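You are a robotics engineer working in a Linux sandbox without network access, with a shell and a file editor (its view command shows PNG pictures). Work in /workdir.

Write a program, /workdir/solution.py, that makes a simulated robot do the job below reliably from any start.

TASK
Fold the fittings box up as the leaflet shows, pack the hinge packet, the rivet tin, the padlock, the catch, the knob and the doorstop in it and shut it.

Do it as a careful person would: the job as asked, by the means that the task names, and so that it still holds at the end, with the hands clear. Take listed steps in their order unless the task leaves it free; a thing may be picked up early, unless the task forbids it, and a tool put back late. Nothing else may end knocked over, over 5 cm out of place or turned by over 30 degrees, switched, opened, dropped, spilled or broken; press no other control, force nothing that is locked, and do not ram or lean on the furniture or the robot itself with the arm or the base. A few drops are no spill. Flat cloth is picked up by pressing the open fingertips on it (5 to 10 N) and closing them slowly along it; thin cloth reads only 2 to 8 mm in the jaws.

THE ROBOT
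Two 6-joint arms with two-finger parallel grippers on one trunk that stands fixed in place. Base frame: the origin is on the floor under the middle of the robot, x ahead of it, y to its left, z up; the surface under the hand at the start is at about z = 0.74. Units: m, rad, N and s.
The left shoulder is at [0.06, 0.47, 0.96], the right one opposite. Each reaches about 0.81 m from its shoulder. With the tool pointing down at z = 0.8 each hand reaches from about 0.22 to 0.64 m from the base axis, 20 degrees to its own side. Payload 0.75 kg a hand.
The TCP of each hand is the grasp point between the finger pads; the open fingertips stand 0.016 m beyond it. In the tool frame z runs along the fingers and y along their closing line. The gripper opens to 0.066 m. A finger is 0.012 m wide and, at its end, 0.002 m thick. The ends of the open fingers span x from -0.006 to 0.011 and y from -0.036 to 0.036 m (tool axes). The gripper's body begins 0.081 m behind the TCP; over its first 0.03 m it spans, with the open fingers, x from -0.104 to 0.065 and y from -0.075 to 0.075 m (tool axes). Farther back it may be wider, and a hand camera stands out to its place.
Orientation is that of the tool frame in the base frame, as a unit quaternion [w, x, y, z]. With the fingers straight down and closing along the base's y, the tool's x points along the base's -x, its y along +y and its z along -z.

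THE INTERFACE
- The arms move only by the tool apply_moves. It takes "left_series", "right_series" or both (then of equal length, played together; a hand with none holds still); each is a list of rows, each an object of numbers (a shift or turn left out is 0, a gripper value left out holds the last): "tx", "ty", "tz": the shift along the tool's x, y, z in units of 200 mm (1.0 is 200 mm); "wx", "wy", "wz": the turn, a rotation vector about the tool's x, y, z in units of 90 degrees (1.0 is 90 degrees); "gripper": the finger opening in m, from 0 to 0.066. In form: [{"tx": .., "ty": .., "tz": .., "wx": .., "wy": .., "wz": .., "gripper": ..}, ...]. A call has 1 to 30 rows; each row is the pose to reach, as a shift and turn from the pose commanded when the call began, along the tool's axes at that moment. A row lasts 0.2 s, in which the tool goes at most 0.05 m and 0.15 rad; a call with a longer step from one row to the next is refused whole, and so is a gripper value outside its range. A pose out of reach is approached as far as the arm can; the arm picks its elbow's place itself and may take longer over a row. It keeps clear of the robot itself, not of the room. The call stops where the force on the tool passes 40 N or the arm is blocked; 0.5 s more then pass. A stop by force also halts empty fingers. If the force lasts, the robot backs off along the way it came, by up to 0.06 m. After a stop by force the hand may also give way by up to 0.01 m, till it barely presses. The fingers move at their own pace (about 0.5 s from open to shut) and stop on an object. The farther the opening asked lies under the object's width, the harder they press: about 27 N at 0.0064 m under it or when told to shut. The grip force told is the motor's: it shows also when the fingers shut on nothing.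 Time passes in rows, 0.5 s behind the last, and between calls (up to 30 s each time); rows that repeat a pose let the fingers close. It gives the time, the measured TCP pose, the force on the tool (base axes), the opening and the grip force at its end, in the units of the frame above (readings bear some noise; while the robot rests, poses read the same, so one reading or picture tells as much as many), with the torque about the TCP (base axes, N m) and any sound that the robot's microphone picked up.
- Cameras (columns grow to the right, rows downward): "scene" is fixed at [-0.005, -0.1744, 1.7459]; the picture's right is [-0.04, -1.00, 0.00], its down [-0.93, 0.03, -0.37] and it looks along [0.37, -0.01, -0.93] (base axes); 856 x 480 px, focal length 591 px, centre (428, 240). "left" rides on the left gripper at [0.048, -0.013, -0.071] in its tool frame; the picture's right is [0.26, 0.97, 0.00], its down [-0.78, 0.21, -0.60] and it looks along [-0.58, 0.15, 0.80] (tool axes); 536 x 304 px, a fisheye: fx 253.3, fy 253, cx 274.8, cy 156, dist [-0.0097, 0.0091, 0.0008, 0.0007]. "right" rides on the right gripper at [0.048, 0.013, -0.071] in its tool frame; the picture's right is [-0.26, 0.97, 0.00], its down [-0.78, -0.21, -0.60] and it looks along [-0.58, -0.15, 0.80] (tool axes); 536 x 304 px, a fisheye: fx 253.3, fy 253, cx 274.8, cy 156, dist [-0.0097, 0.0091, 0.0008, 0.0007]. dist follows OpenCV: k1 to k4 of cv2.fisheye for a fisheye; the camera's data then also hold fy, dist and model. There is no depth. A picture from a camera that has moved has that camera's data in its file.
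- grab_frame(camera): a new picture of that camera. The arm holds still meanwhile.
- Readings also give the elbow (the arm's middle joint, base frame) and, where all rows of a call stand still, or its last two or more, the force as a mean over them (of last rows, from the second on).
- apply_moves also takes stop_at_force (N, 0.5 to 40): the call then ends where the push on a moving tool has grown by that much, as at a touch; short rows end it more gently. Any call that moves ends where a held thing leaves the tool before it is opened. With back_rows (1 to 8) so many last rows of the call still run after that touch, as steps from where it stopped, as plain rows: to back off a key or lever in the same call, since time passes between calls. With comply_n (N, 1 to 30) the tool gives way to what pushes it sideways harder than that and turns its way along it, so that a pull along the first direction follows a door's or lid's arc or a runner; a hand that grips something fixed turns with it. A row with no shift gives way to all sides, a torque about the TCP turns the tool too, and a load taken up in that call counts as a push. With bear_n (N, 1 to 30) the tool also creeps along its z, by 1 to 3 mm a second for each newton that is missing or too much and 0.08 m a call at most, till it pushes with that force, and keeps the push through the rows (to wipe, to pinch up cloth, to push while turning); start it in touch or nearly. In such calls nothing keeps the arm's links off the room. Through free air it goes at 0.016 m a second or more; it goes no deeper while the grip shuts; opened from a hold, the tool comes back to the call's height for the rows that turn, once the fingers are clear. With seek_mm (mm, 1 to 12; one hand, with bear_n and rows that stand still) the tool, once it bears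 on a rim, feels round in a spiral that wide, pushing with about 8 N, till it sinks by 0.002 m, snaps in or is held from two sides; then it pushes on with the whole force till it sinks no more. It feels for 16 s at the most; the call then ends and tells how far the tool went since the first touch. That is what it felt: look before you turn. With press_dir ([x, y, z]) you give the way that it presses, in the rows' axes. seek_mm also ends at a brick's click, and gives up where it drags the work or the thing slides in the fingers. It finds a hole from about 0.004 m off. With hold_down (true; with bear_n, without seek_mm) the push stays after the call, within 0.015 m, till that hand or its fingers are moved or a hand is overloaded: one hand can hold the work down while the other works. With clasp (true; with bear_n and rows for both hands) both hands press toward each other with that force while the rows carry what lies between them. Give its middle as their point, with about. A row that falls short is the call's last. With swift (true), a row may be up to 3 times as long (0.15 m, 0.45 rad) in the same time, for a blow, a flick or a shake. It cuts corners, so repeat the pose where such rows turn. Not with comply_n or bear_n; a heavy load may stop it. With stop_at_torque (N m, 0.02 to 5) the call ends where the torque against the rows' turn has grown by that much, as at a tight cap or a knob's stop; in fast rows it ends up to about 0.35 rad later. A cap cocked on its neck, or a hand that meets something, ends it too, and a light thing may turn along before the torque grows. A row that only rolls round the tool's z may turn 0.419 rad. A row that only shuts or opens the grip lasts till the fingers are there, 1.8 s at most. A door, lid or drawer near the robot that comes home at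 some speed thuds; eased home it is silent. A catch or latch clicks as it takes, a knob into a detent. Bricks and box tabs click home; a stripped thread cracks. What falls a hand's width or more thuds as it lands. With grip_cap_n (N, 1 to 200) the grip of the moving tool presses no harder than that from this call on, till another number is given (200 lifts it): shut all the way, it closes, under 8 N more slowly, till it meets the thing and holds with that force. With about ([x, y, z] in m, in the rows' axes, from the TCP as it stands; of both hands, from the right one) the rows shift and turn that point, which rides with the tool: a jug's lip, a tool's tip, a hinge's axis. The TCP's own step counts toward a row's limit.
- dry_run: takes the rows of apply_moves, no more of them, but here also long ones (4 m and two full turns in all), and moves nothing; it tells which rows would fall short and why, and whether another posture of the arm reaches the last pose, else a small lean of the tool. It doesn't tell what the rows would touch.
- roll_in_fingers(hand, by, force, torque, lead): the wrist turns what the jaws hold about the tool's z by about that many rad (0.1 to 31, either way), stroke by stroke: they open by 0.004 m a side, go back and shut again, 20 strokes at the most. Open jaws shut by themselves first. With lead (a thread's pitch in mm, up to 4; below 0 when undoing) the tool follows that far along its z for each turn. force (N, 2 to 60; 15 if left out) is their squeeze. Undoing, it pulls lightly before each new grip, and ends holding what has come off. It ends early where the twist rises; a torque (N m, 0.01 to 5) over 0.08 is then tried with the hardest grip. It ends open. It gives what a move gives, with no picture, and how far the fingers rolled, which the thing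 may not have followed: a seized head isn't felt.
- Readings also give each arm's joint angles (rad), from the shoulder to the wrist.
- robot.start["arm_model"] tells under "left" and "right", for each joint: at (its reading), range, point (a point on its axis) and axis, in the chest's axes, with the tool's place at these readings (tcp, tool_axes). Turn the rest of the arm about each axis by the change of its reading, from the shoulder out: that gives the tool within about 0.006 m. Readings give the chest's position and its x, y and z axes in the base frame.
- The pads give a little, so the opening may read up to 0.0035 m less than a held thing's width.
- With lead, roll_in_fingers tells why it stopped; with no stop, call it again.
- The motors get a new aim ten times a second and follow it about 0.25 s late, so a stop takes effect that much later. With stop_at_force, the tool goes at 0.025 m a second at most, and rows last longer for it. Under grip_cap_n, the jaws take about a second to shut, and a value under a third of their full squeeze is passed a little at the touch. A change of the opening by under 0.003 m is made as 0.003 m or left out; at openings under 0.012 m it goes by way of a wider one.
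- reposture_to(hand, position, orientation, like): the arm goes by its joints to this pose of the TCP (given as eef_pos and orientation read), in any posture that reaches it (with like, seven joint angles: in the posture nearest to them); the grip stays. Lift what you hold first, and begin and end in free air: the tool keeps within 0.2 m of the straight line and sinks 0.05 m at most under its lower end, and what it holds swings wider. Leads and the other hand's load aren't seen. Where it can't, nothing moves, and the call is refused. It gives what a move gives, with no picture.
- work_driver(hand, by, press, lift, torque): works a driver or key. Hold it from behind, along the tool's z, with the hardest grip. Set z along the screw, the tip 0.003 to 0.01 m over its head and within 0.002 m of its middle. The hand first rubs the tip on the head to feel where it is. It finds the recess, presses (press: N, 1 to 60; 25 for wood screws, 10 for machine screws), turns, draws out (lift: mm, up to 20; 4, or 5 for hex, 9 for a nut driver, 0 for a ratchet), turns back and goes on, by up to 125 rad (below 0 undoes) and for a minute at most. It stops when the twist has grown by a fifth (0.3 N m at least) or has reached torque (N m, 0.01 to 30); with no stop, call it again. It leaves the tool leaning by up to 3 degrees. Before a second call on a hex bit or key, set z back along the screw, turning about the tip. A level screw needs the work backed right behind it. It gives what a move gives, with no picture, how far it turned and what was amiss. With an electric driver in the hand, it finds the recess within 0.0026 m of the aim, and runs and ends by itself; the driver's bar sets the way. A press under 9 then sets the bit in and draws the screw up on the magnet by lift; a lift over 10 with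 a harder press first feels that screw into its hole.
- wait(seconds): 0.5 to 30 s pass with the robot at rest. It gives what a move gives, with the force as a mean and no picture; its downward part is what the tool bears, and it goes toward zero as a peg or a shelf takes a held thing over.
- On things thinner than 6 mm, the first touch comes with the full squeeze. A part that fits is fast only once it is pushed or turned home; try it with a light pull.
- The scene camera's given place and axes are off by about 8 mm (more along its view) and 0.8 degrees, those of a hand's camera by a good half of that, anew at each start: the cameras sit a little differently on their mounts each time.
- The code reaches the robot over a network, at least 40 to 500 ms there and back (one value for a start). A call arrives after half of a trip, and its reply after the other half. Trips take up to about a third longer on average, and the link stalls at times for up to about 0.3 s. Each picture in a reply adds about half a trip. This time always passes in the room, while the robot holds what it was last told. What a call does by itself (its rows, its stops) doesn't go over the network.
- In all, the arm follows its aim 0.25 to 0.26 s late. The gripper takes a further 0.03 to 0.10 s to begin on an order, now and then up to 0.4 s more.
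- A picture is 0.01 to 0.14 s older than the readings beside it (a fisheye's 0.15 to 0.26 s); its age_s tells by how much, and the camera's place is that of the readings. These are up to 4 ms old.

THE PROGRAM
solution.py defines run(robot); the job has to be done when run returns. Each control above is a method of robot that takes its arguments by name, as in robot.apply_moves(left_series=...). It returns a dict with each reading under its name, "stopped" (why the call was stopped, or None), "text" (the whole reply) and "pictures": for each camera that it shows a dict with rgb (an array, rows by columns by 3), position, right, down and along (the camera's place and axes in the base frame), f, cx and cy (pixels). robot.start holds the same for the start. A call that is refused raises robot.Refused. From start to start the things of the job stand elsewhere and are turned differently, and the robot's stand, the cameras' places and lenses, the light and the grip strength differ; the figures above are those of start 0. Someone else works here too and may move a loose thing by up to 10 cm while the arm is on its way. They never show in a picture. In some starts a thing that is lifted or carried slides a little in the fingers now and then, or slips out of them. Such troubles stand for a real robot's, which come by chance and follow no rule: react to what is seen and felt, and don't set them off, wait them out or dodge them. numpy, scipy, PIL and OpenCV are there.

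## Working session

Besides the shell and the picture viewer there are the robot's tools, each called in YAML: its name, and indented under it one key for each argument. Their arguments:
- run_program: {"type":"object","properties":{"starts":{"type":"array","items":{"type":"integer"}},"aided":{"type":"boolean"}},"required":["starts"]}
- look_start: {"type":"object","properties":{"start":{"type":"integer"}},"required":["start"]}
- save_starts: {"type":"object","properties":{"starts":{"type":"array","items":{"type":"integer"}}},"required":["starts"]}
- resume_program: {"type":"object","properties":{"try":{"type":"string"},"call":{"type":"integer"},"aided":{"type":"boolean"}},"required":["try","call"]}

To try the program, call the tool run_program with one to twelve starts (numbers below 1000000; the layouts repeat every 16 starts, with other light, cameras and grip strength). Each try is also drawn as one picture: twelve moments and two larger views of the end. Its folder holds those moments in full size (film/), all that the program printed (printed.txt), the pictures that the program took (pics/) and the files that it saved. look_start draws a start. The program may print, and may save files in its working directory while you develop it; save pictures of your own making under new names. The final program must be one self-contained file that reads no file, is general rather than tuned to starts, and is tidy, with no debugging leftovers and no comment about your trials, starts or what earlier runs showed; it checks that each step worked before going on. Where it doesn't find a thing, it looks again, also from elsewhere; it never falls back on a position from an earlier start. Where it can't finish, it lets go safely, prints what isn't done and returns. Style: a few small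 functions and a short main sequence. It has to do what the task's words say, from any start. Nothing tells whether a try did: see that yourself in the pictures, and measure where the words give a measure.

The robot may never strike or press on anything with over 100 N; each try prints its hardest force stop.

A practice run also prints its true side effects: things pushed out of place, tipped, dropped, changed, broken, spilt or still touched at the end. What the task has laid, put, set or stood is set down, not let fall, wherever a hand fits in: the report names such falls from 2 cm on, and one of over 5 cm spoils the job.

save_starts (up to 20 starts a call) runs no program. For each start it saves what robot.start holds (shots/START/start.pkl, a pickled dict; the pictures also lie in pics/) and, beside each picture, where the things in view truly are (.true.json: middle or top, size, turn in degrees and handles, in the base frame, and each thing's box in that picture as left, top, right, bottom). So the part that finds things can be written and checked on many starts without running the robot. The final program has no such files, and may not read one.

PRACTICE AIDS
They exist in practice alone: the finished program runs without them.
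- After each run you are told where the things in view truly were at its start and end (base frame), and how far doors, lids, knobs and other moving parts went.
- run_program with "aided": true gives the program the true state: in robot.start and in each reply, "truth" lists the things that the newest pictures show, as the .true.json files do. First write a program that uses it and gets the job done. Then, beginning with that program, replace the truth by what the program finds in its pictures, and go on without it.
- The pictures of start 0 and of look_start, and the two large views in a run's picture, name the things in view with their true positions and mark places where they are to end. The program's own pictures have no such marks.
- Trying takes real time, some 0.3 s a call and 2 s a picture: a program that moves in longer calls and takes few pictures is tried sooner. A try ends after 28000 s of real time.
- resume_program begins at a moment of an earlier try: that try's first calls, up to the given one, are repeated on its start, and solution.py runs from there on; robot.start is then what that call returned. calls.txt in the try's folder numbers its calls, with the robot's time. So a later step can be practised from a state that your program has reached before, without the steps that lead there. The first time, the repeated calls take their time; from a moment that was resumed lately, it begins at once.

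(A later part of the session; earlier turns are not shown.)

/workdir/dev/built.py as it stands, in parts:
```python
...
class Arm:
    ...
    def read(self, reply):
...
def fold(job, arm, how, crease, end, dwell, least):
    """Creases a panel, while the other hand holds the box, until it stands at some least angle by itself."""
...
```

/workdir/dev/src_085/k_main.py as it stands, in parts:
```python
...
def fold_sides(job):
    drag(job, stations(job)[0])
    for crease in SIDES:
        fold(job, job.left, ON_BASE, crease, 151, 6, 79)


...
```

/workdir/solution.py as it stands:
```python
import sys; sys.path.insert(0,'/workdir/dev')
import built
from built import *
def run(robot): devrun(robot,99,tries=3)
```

```bash
cd /workdir; cat src/h_*.py src/i_*.py 
```

```text
# ---------------------------------------------------------------- carrying fittings

Plan = namedtuple('Plan', 'arm take put place')


def grasp(name, place, turn, lean, tilt=0):
    """The open fingers round a fitting, turned against its length, leaning along and tilted across the jaws."""
    axes, width = tool(place[3] + turn, lean), FITTINGS[name].width + 24
    tip = place[:3] + UP * (6 + 0.3 * abs(tilt)) - 4.5 * axes[:, 0] + 6 * axes[:, 2] * (1, 1, 0)
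    return Goal(tip, rotation(yawed(place[3] + turn)[:, 0] * np.radians(tilt)) @ axes, width)


def plan(job, name, targets):
    """The way to take a fitting and put it on one of some targets that leaves the most room and reach to spare."""
    fitting, tree = FITTINGS[name], cKDTree(job.obstacles(but=name))

    def spare(arm, goal):
        ease = arm.ease(goal, goal.backed(45))
        if ease < 0:
            return -100
        balls = np.vstack([arm.balls(arm.solve(end)[0], goal.width) for end in (goal, goal.backed(25))])
        room = tree.query(balls[:, :3])[0] - balls[:, 3] - 10 * (balls[:, 3] > 20)
        return min(ease, room.min() + 6, headroom(balls)[balls[:, 3] > 20].min() - 10, 12)

    found = [(-np.inf, None)]
    for arm, lean in product(job.arms, range(0, 41, 8)):
        takes = [(spare(arm, goal) - abs(tilt) / 3, turn, goal)
                 for turn in range(0, 360, 180 if fitting.turns else 20)
                 for tilt in ((0, -10, 10, -20, 20) if fitting.turns else (0,))
                 for goal in [grasp(name, job.places[name], turn, lean, tilt)]]
        for worth, turn, take in sorted(takes, key=lambda option: -option[0])[:4]:
            for place, cost in targets if worth > -15 else ():
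                put = grasp(name, place, turn * bool(fitting.turns), lean).opened(fitting.width + 9)
                twist = norm(rotation_vector(take.axes.T @ put.axes))
                if worth + 12 - lean / 8 - cost - twist > max(value for value, _ in found):
                    found.append((worth + spare(arm, put) - lean / 8 - cost - twist, Plan(arm, take, put, place)))
    value, chosen = max(found, key=lambda option: option[0])
    dbg(plan=(name, value, chosen))
    return chosen if value > -15 else None


def sweep(job, name):
    """Looks for a fitting with the hands' cameras."""
    least = 0.45
    for arm, y in product(job.arms, (130, 300, 470)):
        if least < 0.7 and (goal := viewpoint(job, arm, 0, 0, 0, vec(430, y * arm.side, BENCH + 40))):
            job.travel(arm, goal)
            place, score = job.room.find(name, job.view(arm))
            dbg(item=(name, place, score))
            if score > least:
                job.places[name], least = place, score
    job.solids = job.room.solids(job.places)


def approach(job, name, targets):
    """Hovers over a fitting until the hand's camera has seen it where it is to be taken. Gives the plan."""
    searches = cycle((lambda: survey(job), lambda: sweep(job, name)))
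    for _ in range(8):
        if name not in job.places:
            next(searches)()
            continue
        if not (chosen := plan(job, name, targets)):
            raise Failed(f'the {name} is out of reach')
        arm, expected = chosen.arm, job.places[name]
        job.travel(arm, chosen.take.backed(45))
        job.settle(arm)
        view = job.room.crop(job.view(arm), placed(footprint(name), expected))
        job.places[name], score = locate(view, name, expected)
        change = job.places[name] - expected
        dbg(item=(name, job.places[name], score))
        if score < 0.5:
            del job.places[name]
        elif norm(change[:2]) < 6 and abs(np.sin(np.radians(change[3]))) < 0.12:
            return chosen._replace(take=chosen.take.shifted(change[:3]))
    raise Failed(f'the {name} was not found')


def check_grip(arm, name):
    if not 10 < arm.width < FITTINGS[name].width + 7:
        raise Failed(f'the {name} is not in the fingers')


def set_down(job, arm, name, put):
    """Lifts the gripped fitting, takes it over a place, lowers it there and lets go of it."""
    arm.goal = arm.goal.opened(0)
    job.move(arm, arm.goal.raised(40), step=15)
    check_grip(arm, name)
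    job.travel(arm, put.raised(65).opened(0))
    job.settle(arm, 2)
    check_grip(arm, name)
    job.move(arm, put.raised(8).opened(0), step=15)
    job.settle(arm, 2)
    job.move(arm, put.raised(-1).opened(0), step=4)
    check_grip(arm, name)
    arm.cargo = arm.cargo[:0]
    job.grip(arm, max(arm.width + 9, put.width))
    job.move(arm, arm.goal.raised(25), arm.goal.raised(65), step=15)


def carry(job, name, targets):
    """Picks a fitting up and sets it down on one of some targets. If that goes wrong, it puts it back."""
    arm, take, put, place = approach(job, name, targets)
    job.move(arm, take.backed(20), take, step=12)
    job.settle(arm)
    job.grip(arm, 0, 6)
    dbg(held=(name, arm.width))
    check_grip(arm, name)
    body = placed(FITTINGS[name].shape * 0.75, job.places.pop(name))
    arm.cargo = np.c_[(body - arm.position) @ arm.axes, np.full(len(body), 8)]
    try:
        set_down(job, arm, name, put)
    except Failed:
        if len(arm.cargo) and arm.width > 10:
            set_down(job, arm, name, take)
        raise
    finally:
        arm.cargo = arm.cargo[:0]
        job.places[name] = vec(*arm.tip[:2], *place[2:])
    job.places[name] = place


def bare_spots(job, name, keep_free, near):
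    """Targets on bare bench for a fitting, each with a cost that grows with its distance from a point."""
    free = job.room.bare & ~keep_free & ~grown(cells(job.obstacles(but=name)), 5)
    room = cv2.distanceTransform(np.uint8(free), cv2.DIST_L2, 5) * CELL - norm(footprint(name)[:, :2], axis=1).max()
    cost = norm(MAP - near, axis=2) / 25 - np.minimum(room, 20) / 4 + np.where(room < 4, 1000, 0)
    spots = []
    while len(spots) < 14 and cost.min() < 500:
        spots.append((MAP.reshape(-1, 3)[cost.argmin()], cost.min()))
        cost[norm(MAP - spots[-1][0], axis=2) < 45] = 1000
    return [(vec(*spot, yaw), cost - spots[0][1]) for spot, cost in spots for yaw in range(0, 360, 45)]


def clear_way(job, places):
    """Moves the fittings that lie where the box will be slid, on its way to some places, aside."""
    way = [job.box.place, *places]
    steps = np.vstack([np.linspace(a, b, 12) for a, b in zip(way, way[1:])])
    finger = Box(*places[-1]).point(vec(*product((-20, 0, 20), (-320, -335), [0])))  # where one goes under the flap
    swept = grown(cells(np.vstack([finger, *(Box(*place, job.box.angles).surface() for place in steps)])), 25)
    for name in FITTINGS:
        if name in job.places and (cells(placed(footprint(name), job.places[name])) & swept).any():
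            carry(job, name, bare_spots(job, name, grown(swept, 8), job.places[name][:3]))


def pack(job, name):
    """Puts a fitting on its spot in the box, by way of a nearer place on the bench if the hand needs that."""
    def spots():
        return [(vec(*job.box.point((*FITTINGS[name].spot, 3)), job.box.place[2] + turn), 0) for turn in (90, -90)]

    if name in job.places and not plan(job, name, spots()):
        near = vec(400, 330 * np.sign(job.places[name][1]), BENCH)
        carry(job, name, bare_spots(job, name, grown(cells(job.box.surface()), 50), near))
    carry(job, name, spots())
    job.stowed.add(name)
# ---------------------------------------------------------------- holding and dragging the box

class Hold(namedtuple('Hold', 'spot azimuth lean width push', defaults=(90, 45, 40, (0, 0, -19)))):
    """How a hand presses on the box. At azimuth 90 its fingers lean toward the other arm."""

    def goal(self, box, arm):
        return at(box, self.spot, tool(-self.azimuth * arm.side, self.lean), self.width)


ON_BASE = Hold((0, -5, 3))
BEHIND_BASE = Hold((0, -55, 3), width=OPEN)
ON_LID = Hold((0, -155, 3))
ON_FRONT_WALL = Hold((0, 69, 55), push=(0, -3, -15))
UNDER_FLAP = ON_FRONT_WALL._replace(lean=58)
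INSIDE_BACK = BEHIND_BASE._replace(lean=22)


def let_go(job, *arms):
    """Takes the hands off the box."""
    arms = [arm for arm in arms or job.arms if arm.holding]
    for arm in arms:
        arm.holding, arm.steady = None, False
    if arms:
        paths = [[arm.goal.eased(), arm.goal.raised(25)] for arm in arms]
        job.move(arms[0], *paths[0], also=paths[1] if paths[1:] else ())


def press(job, arm, how, firmly=False):
    """Sets a hand's fingertips on the box."""
    job.travel(arm, how.goal(job.box, arm).raised(35))
    job.look(arm)
    goal = how.goal(job.box, arm)
    job.move(arm, goal.raised(6))
    job.settle(arm, 3)
    job.move(arm, goal, goal.pushing(job.box.axes @ how.push * 0.75), step=3)
    arm.holding, arm.steady, arm.sense = how, firmly, arm.sense * (not firmly)
    job.move(arm, goal.pushing(job.box.axes @ how.push))


def hold(job, arm, how):
    """Holds the box down with one hand."""
    if arm.holding != how:
        let_go(job)
        press(job, arm, how, firmly=True)


def light_hold(job, arm, spots, place):
    """The hold on one of some spots that has the most reach and room both where the box is and at another place."""
    def spare(how, box):
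        q, ease = arm.solve(how.goal(box, arm))
        balls, card = arm.balls(q, how.width), box.surface()
        distances = cKDTree(np.vstack([job.solids, card[card[:, 2] > BENCH + 6]])).query(balls[:, :3])[0]
        return min(ease, (distances - balls[:, 3]).min(), headroom(balls)[balls[:, 3] > 30].min() - 20, 30)

    holds = [Hold((*spot, 3), azimuth, lean, 50, (0, 0, -8)) for spot in spots for azimuth in (90, 60, 120) for lean in (15, 30, 45)]
    return max(holds, key=lambda how: min(spare(how, job.box), spare(how, Box(*place, job.box.angles))))


def drag(job, place):
    """Slides the box over the bench to a place, with both hands pressed lightly on it."""
    def miss():
        return norm((job.box.place - place) * (1.2, 0.8, 3))

    def path(arm):
        start = arm.goal
        goals = [Goal(stage.point(job.box.local(start.tip)), stage.axes @ job.box.axes.T @ start.axes, *start[2:])
                 for stage in (Box(*p) for p in np.linspace(job.box.place, place, 5))]
        return [goal.pushing(3.6 * unit(goals[-1].tip - start.tip)) for goal in goals]

    def finish(arm):
        end = arm.goal
        return [end._replace(tip=end.tip + (end.tip - arm.tip) * (1, 1, 0)), end.eased()]

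    for tolerance in (10, 10, 13, 16):
        if miss() < tolerance:
            return
        let_go(job)
        front = [(0, 105), (-50, 155)] if job.box.angle('front') < 5 else [(0, 10), (0, -30)]
        for arm, spots in zip(job.arms, (front, [(0, -200), (-30, -230), (30, -230), (50, -165)])):
            press(job, arm, light_hold(job, arm, spots, place))
        job.move(job.left, *path(job.left), also=path(job.right), step=12, turn=0.05)
        dbg(state='dragged')
        job.move(job.left, *finish(job.left), also=finish(job.right))
        job.box = Box(*place, job.box.angles)
        let_go(job)
        job.look(*job.arms, shift=12)
    if miss() > 20:
        raise Failed('the box does not slide into place')


# ---------------------------------------------------------------- folding

def spring(length, angle, lever):
    """The force with which a hinge of some length resists being bent."""
    return 1.08 * length * np.radians(max(min(angle, 21), 0.45 * angle)) / lever


class Crease:
    """A panel that lies flat, and the poses in which one fingertip bends it up from behind its free edge."""

    def __init__(self, name, point, reach, length, azimuth, lean, force, scoop=7):
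        self.name, self.point, self.reach, self.length = name, vec(*point, SKIN), reach, length
        self.axis, self.upright = vec(*PANELS[name].axis, 0), tool(azimuth, lean)
        self.outward, self.force, self.scoop = np.cross(UP, self.axis), force, scoop
        self.finger = np.sign(self.upright[:, 1] @ self.outward)

    def axes(self, tilt):
        return rotation(-self.axis * np.radians(tilt)) @ self.upright

    def turned(self, angle):
        return rotation(self.axis * np.radians(angle))

    def goal(self, box, angle, beyond=0, depth=0, behind=1.5, inward=0, lift=0):
        """The finger at the panel's edge, or beyond it, or some depth down its back, pushing inward and lifting."""
        tilt, turn = np.interp(angle, (50, 100), (self.scoop, 25)), self.turned(angle)
        p = self.point + turn @ (self.outward * (self.reach + beyond) - UP * behind)
        p -= depth * self.turned(max(angle, 94 - tilt)) @ self.outward
        return at(box, vec(*p[:2], max(p[2], 0)), self.axes(tilt), OPEN - 36 * ramp(angle, 95, 135), self.finger,
                  turn @ (UP * lift - self.outward * inward))


SIDES = Crease('far side', (96.4, 15), 51.4, 141, -90, 30, 10), Crease('near side', (-96.4, 15), 51.4, 141, -90, 12, 12)
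FRONT = Crease('front', (0, 74.1), 105.9, 195, 0, 8, 9, 18)
FLAP = Crease('flap', (0, -263.3), 42.8, 175, 0, 8, 13)


def pry(job, arm, crease, force):
    """Presses a fingertip against a flat panel's edge and lifts the panel by it, so that it stays off the bench."""
    def goal(angle, **options):
        return crease.goal(job.box, angle, **options)

    def braced(angle, share=1):
        return held.pushing(job.box.axes @ crease.outward * 0.55 * share * force * np.cos(np.radians(angle)))

    def lift(*angles):
        job.move(arm, *(goal(a, behind=1, inward=force, lift=spring(crease.length, a, crease.reach) + 2)
                        for a in angles), also=[braced(a) for a in angles], step=30, hold=6)

    held = job.other(arm).rebase()
    job.travel(arm, goal(0, beyond=5).raised(25))
    job.move(arm, goal(0, beyond=5).raised(7))
    job.settle(arm, 1)
    job.look(arm)
    job.box.angles[crease.name] = 1
    job.move(arm, goal(0, beyond=4).raised(3), goal(0, beyond=4, lift=-4), step=2)
    arm.steady = True
    for share in (0.5, 0.8, 1):
        job.move(arm, goal(0, inward=share * force, lift=-4), also=[braced(0, share)], step=2)
        dbg(state=f'lean{share}')
        if share < 1:  # where the finger has got to tells best where the edge is
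            job.box.place[:2] += (arm.tip - arm.goal.tip)[:2]
            held = held._replace(tip=job.other(arm).tip)
    arm.steady = False
    lift(4, 8, 12, 16, 20)
    dbg(state='20')
    lift(23, 26, 29, 32)
    dbg(state='pried')
    job.move(arm, goal(32), goal(32, beyond=15), also=[held])
    job.look(arm, scan={crease.name: range(1, 32, 6)})


def bend(job, arm, crease, end, dwell):
    """Bends a raised panel over to an angle and keeps it there a while, so that the card takes a set."""
    def pushed(a):
        lift = spring(crease.length, a, crease.reach - 14) * (1 - 0.4 * ramp(a, 90, 150)) + 6 * ramp(a, 150, 172)
        return crease.goal(job.box, a, depth=14, inward=150 / crease.reach * ramp(a, 80, 40), lift=lift)

    start = job.box.angle(crease.name)
    job.travel(arm, crease.goal(job.box, max(start - 12, 30), beyond=15))
    job.settle(arm, 2)
    job.move(arm, crease.goal(job.box, max(start - 12, min(start, 30)), beyond=6, depth=14), step=15)
    job.move(arm, *map(pushed, np.linspace(start, end, int((end - start) / 10) + 2)), step=15)
    job.wait(dwell)
    dbg(state='bent')
    arm.bias, rest = np.zeros(6), 0.58 * end
    job.move(arm, *(crease.goal(job.box, a, depth=14) for a in np.linspace(end, rest - 18, 8)))
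    job.move(arm, arm.goal.raised(35))
    if rest > 70:  # an upright panel is best seen from inside
        job.travel(arm, at(job.box, crease.point - 80 * crease.outward + UP * 85, crease.upright))
    ears = {name: (-5,) for name, panel in PANELS.items() if panel.parent == crease.name and 'ear' in name}
    job.look(*job.arms, scan={crease.name: (start, *rest + np.arange(-28, 15, 7)), **ears})


def fold(job, arm, how, crease, end, dwell, least):
    """Creases a panel, while the other hand holds the box, until it stands at some least angle by itself."""
    hold(job, job.other(arm), how)
    job.unsure, bends = {crease.name: ANY_ANGLE}, 0
    for tries in range(10):
        angle = job.box.angle(crease.name)
        if angle >= least - 4 * max(bends - 1, 0):
            return
        if crease.reach * np.radians(angle) < 7:
            pry(job, arm, crease, crease.force * (1, 1.1, 0.9)[tries % 3])
        else:
            bend(job, arm, crease, min(end + 6 * bends, 172), dwell)
            bends += 1
    raise Failed(f'the {crease.name} does not stay up')


def ear_goal(box, name, angle, width=12, above=0, off=1.5, force=0):
    """The narrowly open fingers astride an ear's end, one of them against its outer face."""
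    su, sv = (1 if 'far' in name else -1), (1 if 'front' in name else -1)
    p, axes = box.on(name, (su * (118.4 + above), sv * 119.7, -off), {name: angle})
    down, along, normal = -su * axes[:, 0], axes[:, 1], axes[:, 2]
    if su > 0:  # on the far side the hand leans away from the leaflet
        out = vec(0.7, -0.7 * sv, 0)
        down = unit(down + 0.22 * (out @ along) * along + 0.18 * max(out @ normal, 0) * normal)
    x = unit(sv * (along - down * (along @ down)))
    return Goal(box.point(p + normal * width / 2), box.axes @ vec(x, np.cross(down, x), down).T, width,
                box.axes @ normal * force)


def fold_ear(job, arm, how, name, end, least):
    """Swings an ear of a standing side wall in, until it stays at some least angle."""
    def goal(*arguments, **options):
        return ear_goal(job.box, name, *arguments, **options)

    hold(job, job.other(arm), how)
    job.unsure = {name: ANY_ANGLE}
    for _ in range(3):
        start = job.box.angle(name)
        if start >= least:
            return
        job.travel(arm, goal(start, 30, above=45, off=15))
        job.settle(arm, 2)
        job.look(arm, scan={name: ()})
        start = job.box.angle(name)
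        job.move(arm, goal(start, 30, off=15), goal(start, off=5))
        job.move(arm, *(goal(a, force=spring(60, a, 48)) for a in np.linspace(start, end, int((end - start) / 7.5) + 1)),
                 step=15, turn=0.14)
        job.wait(6)
        dbg(state='bent')
        arm.bias, rest = np.zeros(6), 0.58 * end
        job.move(arm, *map(goal, np.linspace(end, rest, 6)), goal(rest, 24, off=12), goal(rest, 24, above=60, off=12),
                 turn=0.14)
        job.look(*job.arms, scan={name: (start, *rest + np.arange(-28, 15, 7))})
        end += 5
    if job.box.angle(name) < least - 2:
        raise Failed(f'the {name} does not stay in')


def prefold_wall(job):
    """Takes the half raised front wall between the fingers and turns them, which bends its two upper hinges."""
    def goal(front, tilt, width=8, reach=48, off=2):
        p, _ = job.box.on('front', (0, 74.1 + reach, off), {'front': front})
        return at(job.box, p, FRONT.axes(tilt), width, -FRONT.finger)

    arm, front = job.left, job.box.angle('front')
    hold(job, job.right, BEHIND_BASE)
    job.unsure = dict.fromkeys(('front', 'top', 'inner'), ANY_ANGLE)
    job.travel(arm, goal(front, 90 - front, 30, 125, 15))
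    job.move(arm, goal(front, 90 - front, 30, off=15), goal(front, 90 - front, off=4))
    job.move(arm, *(goal(front + (20 - front) * t, 90 - front + (front - 123) * t) for t in np.linspace(0.2, 1, 5)))
    job.settle(arm, 2)
    job.wait(6)
    dbg(state='bent')
    arm.bias = np.zeros(6)
    job.move(arm, goal(30, -10), goal(40, 0), goal(40, 0, 30, off=10))
    job.move(arm, arm.goal.raised(80))
    job.look(*job.arms, scan={'front': (35, 49), 'top': (50,), 'inner': (3, 18, 33)})


def roll_wall(job):
    """Rolls the inner wall over the ears and down inside, while the other finger pushes the front wall upright."""
    def goal(front, roll, reach=38, off=0, astride=False):
        angles = {'front': front, 'top': min(roll, 90), 'inner': max(roll - 90, 0)}
        p, axes = job.box.on('inner', (0, 131.9 + reach, -SKIN - off), angles)
        tilt = 20 * ramp(roll, 160, 110)
        width = (77 + 33 / np.tan(np.radians(front)) - p[1]) / np.cos(np.radians(tilt)) if astride else OPEN
        return at(job.box, (0, *p[1:]), FRONT.axes(tilt), min(width, OPEN), -FRONT.finger, 2 * axes[:, 2])

    arm, front, roll = job.left, job.box.angle('front'), job.box.angle('top') + job.box.angle('inner')
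    hold(job, job.right, BEHIND_BASE)
    job.unsure = dict.fromkeys(('front', 'top', 'inner'), ANY_ANGLE)
    if roll < 90:
        job.travel(arm, goal(front, roll, 30, 20).raised(20))
        job.move(arm, goal(front, roll, 30, 20))
        job.settle(arm, 2)
        job.move(arm, *(goal(*way) for way in np.linspace((front, roll, 30), (70, 85, 38), 5)), step=15)
        dbg(state='85')
        job.move(arm, goal(72, 100), goal(75, 112), step=10)
    else:
        job.travel(arm, goal(front, min(roll, 150), astride=True).raised(60))
        job.settle(arm, 2)
        job.move(arm, goal(front, min(roll, 150), astride=True), step=10)
    roll = np.clip(roll, 112, 150)
    job.move(arm, *(goal(max(a, front), roll, astride=True) for a in (75, 82, 90)), step=5)
    dbg(state='112')
    job.move(arm, *(goal(90, max(a, roll), astride=True) for a in (120, 135, 150, 160)), step=10)
    dbg(state='160')


def seat_tabs(job):
    """Pinches the inner wall against the front wall and drags it down till its tabs click or it goes no further."""
    def goal(z, width, push=0):
        return at(job.box, (0, max(76, 70 + width / 2) - width / 2, z), FRONT.axes(0), width, push=(0, 0, push))

    arm, clicks, slides = job.left, job.clicks, 0
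    for _ in range(4):
        if job.clicks >= clicks + 2 or slides == 2 or arm.width > 38:
            break
        width = max(arm.width, 15) + 3
        job.grip(arm, width, 3, grip_cap_n=200)
        job.move(arm, goal(11, width), step=3)
        dbg(state='low')
        z = job.box.local(arm.tip)[2]
        job.move(arm, goal(z, width), goal(z, 12), goal(z, 0, 3), hold=8)
        dbg(state='pinched')
        if arm.width < 10.5:
            job.move(arm, goal(z, 0, -18), hold=2)
            job.move(arm, goal(z - 2, 0, -18), hold=15, grip_cap_n=10)
            slides += job.box.local(arm.tip)[2] < z - 4
            dbg(state='dragged')
    job.move(arm, goal(15, max(arm.width + 10, 30)), hold=3, grip_cap_n=200)
    job.move(arm, arm.goal.raised(90))
    return job.clicks >= clicks + 2 or slides == 2
```

```bash
cd /workdir; cat src/j_*.py src/k_*.py; cat dev/m1.py; cat dev/sum.sh; cat dev/build.py
```

```text
# ---------------------------------------------------------------- the lid

LID = 'back', 'lid', 'flap'
LID_POSES = [*product((32, 41, 50), range(1, 60, 9), [62]), *((87, a, 175 - a) for a in (74, 81, 88, 95))]


def slope(box):
    """How steep the line from the back wall's foot to the lid's end is."""
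    return box.angle('back') + 0.73 * box.angle('lid')


def turned_over(box):
    """How far the lid has turned from lying flat on the bench: 180 when the box is shut."""
    return box.angle('back') + box.angle('lid')


def flap_goal(box, angles, width=0, reach=20, off=0, pull=0):
    """One finger behind the flap at some reach from its hinge, pointing along it as well as the bench allows."""
    p, _ = box.on('flap', (0, -263.3 - reach, -SKIN - off), dict(zip(LID, angles)))
    p += pull * unit(p + (0, 74, 0))
    return at(box, vec(*p[:2], max(p[2], 3)), FLAP.axes(min(90 - sum(angles), 45)), width, FLAP.finger)


def take_flap(job):
    """Gets a finger under the flap, lifts it clear of the bench and pinches it. Gives the lid's angles."""
    arm, now = job.right, job.box.angle(LID)
    hold(job, job.left, ON_FRONT_WALL)
    job.travel(arm, flap_goal(job.box, now, 40, 53, 15).raised(25))
    job.move(arm, flap_goal(job.box, now, 40, 53, 15).raised(5))
    job.settle(arm, 2)
    job.look(*job.arms, scan={'back': (), 'flap': ()})
    now = job.box.angle(LID)
    job.move(arm, *(flap_goal(job.box, now, 40, reach, 15) for reach in (50, 32)), step=6)
    dbg(state='scooped')
    lifted = max(now[0], 25), *now[1:]
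    job.move(arm, flap_goal(job.box, np.mean([now, lifted], 0), 36, 24), flap_goal(job.box, lifted, 14, 20, 4), step=12)
    job.move(arm, flap_goal(job.box, lifted), hold=3)
    dbg(state='pinched')
    return lifted


def swing_flap(job, bent, rest):
    """Takes the lid by its flap, bends its three hinges to some angles for a while, and lets go at others."""
    start = take_flap(job)
    job.move(job.right, *(flap_goal(job.box, a, pull=5) for a in np.linspace(start, bent, 9)[1:]), step=20)
    job.wait(4)
    dbg(state='bent')
    job.right.bias = np.zeros(6)
    job.move(job.right, *(flap_goal(job.box, a) for a in np.linspace(bent, rest, 6)), step=20)
    job.move(job.right, *(flap_goal(job.box, rest, 36, reach, 16) for reach in (20, 20, 20, 75)))
    job.box.angles['lid'] = 0
    job.look(*job.arms, scan={'back': range(3, 58, 9), 'flap': (start[2], rest[2])})


def wing_goal(box, name, bearing, radius, roll, width, back, pull=0):
    """The fingers at a wing's end, pointing along its hinge: at some bearing and radius from that, and rolled."""
    side = 1 if 'far' in name else -1
    p, _ = box.on(name, (side * (92.3 + radius), -225 - pull, 0), {name: bearing, 'back': back, 'lid': 0})
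    return Goal(box.point(p), box.axes @ about(0, np.radians(35)) @ tool(0, 0) @ yawed(-side * roll), width)


def measure_wing(job, name, bearing, *angles):
    """Looks along a wing's hinge from beyond the lid's end."""
    job.travel(job.right, wing_goal(job.box, name, bearing, 26, bearing, 50, slope(job.box)).backed(55))
    job.look(*job.arms, scan={'back': (), name: angles})


def turn_wing(job, name):
    """Pinches a wing and turns it up about its hinge, keeping the lid taut."""
    def goal(angle, width=0, back=52, pull=5):
        return wing_goal(job.box, name, angle, 26, angle, width, back, pull)

    arm = job.right
    measure_wing(job, name, job.box.angle(name))
    start, back = job.box.angle(name), slope(job.box)
    job.move(arm, goal(start, 50, back, 0).backed(45))
    job.settle(arm, 2)
    job.move(arm, goal(start, 50, back, 0), goal(start, 14, pull=0), step=15)
    job.grip(arm, 0)
    dbg(state='pinched')
    job.move(arm, *map(goal, np.linspace(start, 130, 9)), turn=0.14)
    job.wait(3)
    dbg(state='bent')
    arm.bias = np.zeros(6)
    job.move(arm, *map(goal, (110, 90, 70)), turn=0.14)
    job.move(arm, goal(70, 30), goal(70, 30), goal(70, 40, back), goal(70, 40, back).backed(50))
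    measure_wing(job, name, 70, start, 50, 60, 70, 80)


def squeeze_wing(job, name):
    """Comes up under the lid beside a raised wing, and squeezes the two flat together."""
    def goal(angle, loose=0, back=52):
        half = (180 - angle) / 2
        radius, width = 30 * np.cos(np.radians(half)) - 6, 60 * np.sin(np.radians(half)) + 2
        return wing_goal(job.box, name, 180 - half, radius - loose, -half, min(width + loose, OPEN), back)

    arm, start, low = job.right, max(job.box.angle(name), 66), min(slope(job.box), 40) - 10
    beside = goal(start, 14, low).backed(70).shifted(job.box.axes[:, 0] * (25 if 'far' in name else -25))
    job.travel(arm, beside)
    job.move(arm, goal(start, 14, low), goal(start, 14))
    job.settle(arm, 2)
    job.move(arm, *map(goal, np.linspace(start, 158, 9)), step=8)
    dbg(state='squeezed')
    job.move(arm, goal(172).opened(0), hold=10)
    dbg(state='bent')
    arm.bias = np.zeros(6)
    job.move(arm, *map(goal, (150, 125, 100)), goal(85, 14), goal(85, 14, low), beside)
    measure_wing(job, name, 70, start, 85, 92, 99)


def fold_wing(job, name):
    """Creases a wing of the raised lid until it points inward enough to pass the side wall."""
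    job.unsure = {name: ANY_ANGLE}
    for _ in range(4):
        if job.box.angle(name) < 86:
            hold(job, job.left, INSIDE_BACK)
            (turn_wing if job.box.angle(name) < 50 else squeeze_wing)(job, name)
    if job.box.angle(name) < 86:
        raise Failed(f'the {name} does not stay in')


def lid_goal(box, back, lid, reach, off=0, force=0):
    """The right hand's fingertips on the lid's outer face, at some reach from its hinge."""
    p, panel = box.on('lid', (0, -125 - reach, -SKIN - off), {'back': back, 'lid': lid})
    axes = tool(90, np.interp(reach, (12, 80), (50, 68)))
    p -= 4.5 * axes[:, 0] * np.clip(8 * axes[:, 0] @ panel[:, 2], -1, 1)
    return Goal(box.point(p), box.axes @ axes, 40, box.axes @ panel[:, 2] * force)


def hinge_goal(box, lid, flap, off=0, force=0):
    """The fingers astride the flap's hinge, with one tip on the lid and one on the flap."""
    angles = dict(zip(LID, (90, lid, flap)))
    upper, _ = box.on('lid', (0, -263.3 + 24, -SKIN - off), angles)
    lower, axes = box.on('flap', (0, -263.3 - 26, -SKIN - off), angles)
    tilt = max(np.degrees(np.arctan2(upper[2] - lower[2], lower[1] - upper[1])), 6)
    return at(box, (upper + lower) / 2, FRONT.axes(tilt), norm(lower - upper), push=force * (axes[:, 2] - 0.3 * UP))


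def top_goal(box, z, tilt=20, width=OPEN, force=1):
    """One fingertip pressing down on the front of the lid, with the other one before the box."""
    return at(box, (0, 38, z), FRONT.axes(tilt), width, -FRONT.finger, (0, 0, -force))


def tip_lid(job):
    """Pushes the back wall upright and tips the lid over the box. The right hand stays on it."""
    def push(*poses):
        job.move(job.right, *(lid_goal(job.box, *pose, reach, force=1.5) for pose in poses), step=18)

    back, lid, flap = job.box.angle(LID)
    reach = np.interp(lid, (30, 45, 55), (80, 30, 12))  # a creased lid gives way sooner than the back wall
    hold(job, job.left, UNDER_FLAP)
    job.travel(job.right, lid_goal(job.box, back, lid, reach, 15).backed(reach))
    job.move(job.right, lid_goal(job.box, back, lid, reach, 15), step=15)
    push(*np.linspace((back, lid), (90, lid + 8), 8), *np.linspace((90, lid + 8), (90, max(46, lid + 8)), 5))
    dbg(state='raised')
    job.right.holding = True
    let_go(job, job.left)
    job.move(job.left, job.left.goal.shifted(job.box.axes @ (0, 70, 30)))
    push((90, 54), (90, 62))
    job.settle(job.right, 2)
    job.box.angles.update(back=90, lid=62)
    job.travel(job.left, hinge_goal(job.box, 62, flap, 10).raised(35))
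    job.look(*job.arms, scan={'lid': (54, 62, 70), 'flap': (50, 65)})
    if abs(job.box.angle('lid') - 62) > 11:
        raise Failed('the lid has not tipped over')


def tuck_flap(job):
    """Backs the box with one hand, while the other bends the flap in and guides it down behind the front wall."""
    def behind(v, z=39, force=0):
        return at(job.box, (0, v, z), tool(90, 45), push=(0, force, 0))

    def guide(*poses):
        before = right.tip
        job.move(left, *(hinge_goal(job.box, *pose, force=1.5 + 3.5 * ramp(pose[1], 60, 100)) for pose in poses),
                 also=[right.goal._replace(push=job.box.axes[:, 1] * 4)], step=7, hold=2)
        shift = job.box.axes[:, 1] * ((right.tip - before) @ job.box.axes[:, 1])
        job.box.place[:2] += shift[:2]
        miss = (left.tip - left.goal.tip - shift) @ job.box.axes
        dbg(state=f'{poses[-1]}', miss=miss)
        if max(miss[1:]) > 9:
            raise Failed('the flap does not go in')

    (left, right), (_, lid, flap) = job.arms, job.box.angle(LID)
    job.move(left, hinge_goal(job.box, lid, flap, 8))
    job.settle(left, 2)
    job.move(left, hinge_goal(job.box, lid + 3, flap + 4, force=1.5), step=5)
    dbg(state='touched')
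    job.move(right, right.goal.backed(25), behind(-110, 70), behind(-95))
    job.move(right, behind(-82, force=2), step=5)
    job.settle(right, 2)
    dbg(state='backed')
    guide(*np.linspace((lid + 3, flap + 4), (64, 100), 4)[1:])
    guide((64, 110), (64, 119))
    guide((70, 119), (78, 116))
    job.move(left, *(top_goal(job.box, *pose) for pose in ((77, 30, 36), (75, 20, 50), (74, 20, OPEN))), step=5)
    dbg(state='freed')
    dbg(peek=0)


def press_lid(job):
    """Presses the lid home, once its flap is behind the front wall."""
    job.move(job.left, top_goal(job.box, 54, force=3), step=5)
    dbg(state='down')
    if job.left.tip[2] > job.left.goal.tip[2] + 12:
        raise Failed('the flap has not gone in')
    job.move(job.left, top_goal(job.box, 54, force=12))
    job.wait(6)
    dbg(state='home')
    job.move(job.left, top_goal(job.box, 110, force=0), step=10)
    job.box.angles.update(zip(LID, (88, 94, 85)))
# ---------------------------------------------------------------- the job

def stations(job):
    """Where the box is to lie for the side walls, for the front wall, and for the rest."""
    edge = MAP[job.room.bench & (abs(MAP[..., 1]) < 10)][:, 0].min()
    return vec((np.clip(edge + 162, 400, 422), 75, 0), (390, 40, 0), (385, 8, 0))


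def get_ready(job):
    calibrate(job, [(-60, 10, 0), (-20, 40, 90), (-130, 40, -90), (-30, 40, -90)])


def make_room(job):
    clear_way(job, stations(job))
    drag(job, stations(job)[0])
    calibrate(job, [(30, 40, -90), (0, 10, 0), (-100, 15, -45), (-80, 40, 90)])


def fold_sides(job):
    drag(job, stations(job)[0])
    for crease, end in zip(SIDES, (162, 154)):
        fold(job, job.left, ON_BASE, crease, end, 6, 79)


def fold_front_ears(job):
    drag(job, stations(job)[1])
    for name in ('near front ear', 'far front ear'):
        fold_ear(job, job.left, BEHIND_BASE, name, 133, 64)


def fold_front(job):
    drag(job, stations(job)[1])
    fold(job, job.left, BEHIND_BASE, FRONT, 97, 6, 38)
    if job.box.angle('top') < 30:
        prefold_wall(job)


def lock_front(job):
    roll_wall(job)
    job.locked = seat_tabs(job)
    if not job.locked:
        job.look(*job.arms, scan={'front': (40, 55, 90), 'top': (50, 70), 'inner': (10, 55, 105)})
        raise Failed('the tabs do not click')
    job.box.angles.update(dict.fromkeys(WALLS, 90), top=80, inner=100)


def fold_back_ears(job):
    drag(job, stations(job)[2])
    for name in ('near back ear', 'far back ear'):
        fold_ear(job, job.right, ON_FRONT_WALL, name, 148, 83)


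def lift_flap(job):
    drag(job, stations(job)[2])
    fold(job, job.right, ON_LID, FLAP, 62, 1, 28)


def fold_back(job):
    job.unsure = {LID[:2]: list(product(range(1, 58, 8), (1, 10, 20, 30))), 'flap': range(1, 60, 9)}
    swing_flap(job, (90, 8, 0), (40, 2, 10))
    if job.box.angle('back') < 26:
        raise Failed('the back wall does not stay up')


def fold_wings(job):
    for name in ('near wing', 'far wing'):
        fold_wing(job, name)


def fold_flap(job):
    job.unsure = {'flap': ANY_ANGLE}
    swing_flap(job, (25, 5, 115), (39, 2, 62))
    let_go(job)
    if job.box.angle('flap') < 45:
        raise Failed('the flap does not stay bent')


def pack_all(job):
    survey(job)
    for name in FITTINGS:
        if not job.packed(name):
            pack(job, name)


def shut(job):
    job.unsure = {LID: LID_POSES}
    if turned_over(job.box) < 155:
        tip_lid(job)
        tuck_flap(job)
    else:
        job.travel(job.left, top_goal(job.box, 110, force=0))
    press_lid(job)
    review(job)
    if turned_over(job.box) < 175:
        raise Failed('the lid does not stay shut')


STEPS = {'finding the box': get_ready, 'making room': make_room, 'the side walls': fold_sides,
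         'the front ears': fold_front_ears, 'the front wall': fold_front, 'locking the front wall': lock_front,
         'getting under the lid': lift_flap, 'the back ears': fold_back_ears, 'the back wall': fold_back,
         'the wings': fold_wings, 'the flap': fold_flap, 'packing': pack_all, 'shutting the lid': shut}


def withdraw(job):
    """Lets go of the box and takes both hands out of the way."""
    for arm in job.arms:
        arm.holding = None
        arm.rest()
        if arm.tip[2] < BENCH + 120:
            job.grip(arm, min(arm.width + 15, OPEN), grip_cap_n=200)
            job.move(arm, arm.goal.backed(40), arm.goal.backed(40).raised(30), step=15)
    job.park()


def review(job):
    """Lets go and looks at everything anew."""
    withdraw(job)
    survey(job)
    if job.unsure:
        inspect(job)


def attempt(job, step, recover=review, tries=6):
    """Does a step, and after a failure recovers and tries again. Tells whether it worked."""
    for k in range(tries):
        try:
            if k:
                recover(job)
            step(job)
            job.unsure = {}
            return True
        except (Failed, ValueError, cv2.error) as trouble:
            print('Trouble:', trouble)
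            dbg(failed=trouble)
    return False


def run(robot):
    job, left = Job(robot), list(STEPS)
    while left and attempt(job, STEPS[left[0]]):
        left.pop(0)
    attempt(job, withdraw, withdraw)
    print('Not done: ' + ', '.join(left) if left else 'The box is folded, packed and shut.')
def run(robot): devrun(robot,99,tries=3)
#!/bin/bash
# sum.sh RUN from-step [to-step] [width] : compact log
d=/workdir/runs/$1; [ -d $d ] || d=$(ls -d /workdir/runs/$1*)
for r in $d; do echo "## $(basename $r)"; awk -v s="==== step ${2:-0} " -v e="==== step $((${3:-98}+1)) " 'index($0,s)==1{p=1} index($0,e)==1{p=0} p' $r/log.txt | grep -v "sight\|look . press\|look . pry\|look lr drag\|state dragged\|state 0\|state 20\| plan \| held \|!! .* stopped in row" | sed -E 's/ (T|I|fbe|nbe|fw|nw)=-?[0-9]+(\/-?[0-9]+)?\b/ &/g; s/  (T|I)=(8[0-9]|9[0-9]|10[0-9])(\/[0-9]+)?//g; s/  (fbe|nbe|fw|nw)=(8[0-9]|9[0-9])\b( |$)/\3/g; s/  (fbe|nbe|fw|nw)=(8[0-9]|9[0-9])\b( |$)/\3/g; s/ +/ /g; s/the force on the tool passed its limit at/FORCE/; s/ \(the readings are from after the stop\)//; s/; the commanded pose is now the measured one//' | cut -c1-${4:-220}; done
import glob,sys,re
src=''.join(open(f).read().rstrip('\n')+'\n\n\n' for f in sorted(glob.glob('/workdir/src/[a-z]_*.py'))).rstrip('\n')+'\n'
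if sys.argv[1:]==['final']:
    open('/workdir/solution.py','w').write(''.join(l for l in src.splitlines(True) if 'dbg(' not in l))
else:
    open('/workdir/dev/built.py','w').write(src+'\n'+open('/workdir/dev/tail.py').read())
    open('/workdir/solution.py','w').write("import sys; sys.path.insert(0,'/workdir/dev')\nimport built\nfrom built import *\n"+open(sys.argv[1]).read())
```

```bash
cd /workdir; python3 - <<'E'
import re
p='src/k_main.py'; s=open(p).read()
s=s.replace("""    for crease, end in zip(SIDES, (162, 154)):
        fold(job, job.left, ON_BASE, crease, end, 6, 79)
""","""    for crease in SIDES:
        fold(job, job.left, ON_BASE, crease, 151, 6, 79)
""")
open(p,'w').write(s)
E
dev/sum.sh 088_start75 0 1 260; ls runs/088_start75 runs/088_start75/pics; cat dev/tail.py
```

```text
## 088_start75
==== step 0 call 0 t0 cpu0 23:49 finding the box
runs/088_start75:
calls.txt
ck0.pkl
film
film.png
log.txt
pics
printed.txt
solution.py
views.pkl

runs/088_start75/pics:
000_left.json
000_left.png
000_right.json
000_right.png
000_scene.json
000_scene.png
006_scene.json
006_scene.png
009_scene.json
009_scene.png
012_scene.json
012_scene.png
import pickle,glob,time,os,sys
np.set_printoptions(suppress=True,linewidth=200,precision=1)
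TRUE={'front':'front wall','top':'wall top','inner':'inner wall','back':'back wall','lid':'lid','flap':'lid flap','far side':'left side','near side':'right side','far front ear':'left front ear','near front ear':'right front ear','far back ear':'left back ear','near back ear':'right back ear','far wing':'left lid wing','near wing':'right lid wing'}
def say(*a):
    with open('log.txt','a') as f: print(*a,file=f)
class D: truth={}; n=0; job=None; log=[]; pics=0; quiet=False
def tbox():
    t=D.truth.get('fittings box')
    return t and Box(t['centre'][0]*1000,t['centre'][1]*1000,t['yaw']%360-180,{k:D.truth[n]['now'] for k,n in TRUE.items() if n in D.truth})
def tplace(k):
    t=D.truth.get(k)
    if not t: return None
    c=np.array(t['centre'])*1000; c[2]=BENCH
    if k=='padlock': c=c-12*yawed(t['yaw'])[:,0]
    return vec(*c,t['yaw'])
def take(r):
    for t in r.get('truth',[]): D.truth[t['name'].replace('fittings box ','')]=t
_call=Rig.call
def call(self,control,**a):
    if D.job is not self: D.job=self; take(self.robot.start)
    try: r=_call(self,control,**a)
    except Failed as e: D.n+=1; raise
    D.n+=1; take(r)
    for h in('left','right'):
        F=r.get(h+'_wrist_force')
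        if F is not None and norm(F)>33 and control=='apply_moves': say('   force',D.n,h,np.round(F),sys._getframe(3).f_code.co_name)
    for l in r['text'].split('\n'):
        if l and not l.startswith(('left_','right_','chest','time_s','left joints','right joints','taken','stops so far')): say('   !!',D.n,l[:200])
    return r
Rig.call=call
_view=Job.view
def view(self,arm=None):
    v=_view(self,arm); v.n=D.n
    D.log.append(dict(n=D.n,cam=arm.name if arm else 'scene',position=v.position,axes=v.axes,free=np.packbits(v.free),box=(self.box.place.copy(),dict(self.box.angles)),truth=dict(D.truth),places=dict(self.places),errors=self.errors.copy(),
        arms={a.name:dict(q=a.joints,reading=a.reading,tip=a.tip,axes=a.axes,position=a.position,width=a.width) for a in self.arms},caller=sys._getframe(2).f_code.co_name))
    return v
Job.view=view
def save(): pickle.dump(D.log,open('views.pkl','wb'))
SHORT={'front':'F','top':'T','inner':'I','back':'B','lid':'L','flap':'P','far side':'fs','near side':'ns','far front ear':'ffe','near front ear':'nfe','far back ear':'fbe','near back ear':'nbe','far wing':'fw','near wing':'nw'}
def hands(j):
    t=tbox() or j.box
    return ' '.join(f"{a.name[0]}{np.round(t.local(a.tip)).astype(int)}e{np.round((a.tip-a.goal.tip)@t.axes).astype(int)}w{a.width:.0f}F{np.round(j.reply[a.name+'_wrist_force']).astype(int)}" for a in j.arms if norm(a.goal.tip-a.park.tip)>60)
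def dbg(**k):
    j=D.job; T=f"{D.n} t{j.reply['time_s']:.0f}"
    for key,v in k.items():
        t=tbox()
        if key=='route':
            if v[2]>3: say('   route',D.n+1,v[0],v[1],round(v[2]),v[3])
        elif key=='sight': say(T,'sight',v[0] and v[0].name,f'{v[2].share:.2f}',v[2].cameras[0][:3],np.degrees(v[2].cameras[0][3:]))
        elif key=='misfit': D.misfit=v
        elif key=='found': pass
        elif key=='miss': say('     miss',v)
        elif key=='peek':
            b=j.box; j.box=b.bent({'back':88,'lid':79})
            try: j.look(j.left,scan={'lid':(),'flap':(60,80,98)})
            except Failed: pass
            j.box=b
        elif key=='look':
            arms,hinge,f=v; b=f.box; D.log[-1]['fit']=(b.place.copy(),dict(b.angles))
            for l in D.log[-max(len(arms),1):]: l['fit']=(b.place.copy(),dict(b.angles)); l['hinge']=hinge; l['group']=D.n
            hinge=hinge and hinges_of(hinge); names=[n for n in SHORT if (hinge and n in hinge) or (t and abs(b.angle(n)-t.angle(n))>5)]
            say(T,'look',''.join(a.name[0] for a in arms) or 'S',sys._getframe(2).f_code.co_name,f'{f.share:.2f}',np.round(b.place).astype(int),b.place-t.place if t else '',*[f"{SHORT[n]}={b.angle(n):.0f}/{t.angle(n) if t else 0:.0f}" for n in names])
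        elif key=='item':
            p=tplace(v[0]); e=v[1]-p if p is not None and v[1] is not None else None
            if e is not None: tn=FITTINGS[v[0]].turns; e[3]=(e[3]+tn/2)%tn-tn/2 if tn else 0
            if sys._getframe(1).f_code.co_name!='survey' or (v[2]<0.55 and not j.packed(v[0])) or (e is not None and norm(e[:2])>15 and v[2]>0.4 and j.sightings): say(T,'item',v[0],None if v[1] is None else np.round(v[1]).astype(int),f'{v[2]:.2f}',e)
        elif key=='plan':
            c=v[2]; say(T,'plan',v[0],f'{v[1]:.1f}',c and (c.arm.name,np.round(c.take.axes[:,2],2).tolist(),np.round(c.place).astype(int).tolist()))
        elif key=='state':
            if D.aided and not v.startswith('lean') and v!='20':
                j.view(); t=tbox()
            say(T,'state',v,*([np.round(t.place).astype(int)]+[f'{SHORT[n]}={a:.0f}' for n,a in t.angles.items() if abs(a)>3 and not(j.locked and n in WALLS and abs(a-90)<4)] if t else []),hands(j))
        elif key=='failed':
            import traceback
            say(T,'FAILED',v,[f'{f.name}:{f.lineno}' for f in traceback.extract_tb(v.__traceback__)[1:]],hands(j))
        else: say(T,key,v)
def checkpoint(job,k):
    r,rep=job.robot,job.reply; job.robot=None; job.reply={a:b for a,b in rep.items() if a!='pictures'}
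    pickle.dump((job,D.n,D.truth),open(f'ck{k}.pkl','wb')); job.robot,job.reply=r,rep
    say(f"==== step {k} call {D.n} t{rep['time_s']:.0f} cpu{time.process_time():.0f}",time.strftime('%H:%M'),list(STEPS)[k] if k<len(STEPS) else 'end')
def restore(robot,states=True):
    D.aided='truth' in robot.start and states; t=robot.start['time_s']; job,first=Job(robot),0
    if t>1:
        for f in sorted(glob.glob('/workdir/runs/*/log.txt'),reverse=True):
            for k,n,tt in re.findall(r'==== step (\d+) call (\d+) t(\d+)',open(f).read()):
                if abs(int(tt)-t)<1.1 and not first and os.path.exists(f.replace('log.txt',f'ck{k}.pkl')):
                    j,n,truth=pickle.load(open(f.replace('log.txt',f'ck{k}.pkl'),'rb'))
                    if all(np.allclose(j.reply[h+'_joint angles'],robot.start[h+'_joint angles'],atol=0.004) for h in('left','right')):
                        job,D.n,D.truth,first=j,n,truth,int(k); job.robot=robot; job.unsure={}; say("restored",f,k); [setattr(a,'steady',getattr(a,'steady',False)) for a in job.arms]
        assert first
    D.job=job; take(robot.start)
    return job,first
def devrun(robot,last=99,tries=4,states=True,begun=None):
    job,first=begun or restore(robot,states)
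    try:
        for k in range(first,min(last+1,len(STEPS))):
            checkpoint(job,k)
            if not attempt(job,list(STEPS.values())[k],review,tries): print('stopped in step',k); return job
        checkpoint(job,k+1)
        if k+1==len(STEPS): attempt(job,withdraw); print('done')
    finally: save()
    return job
```

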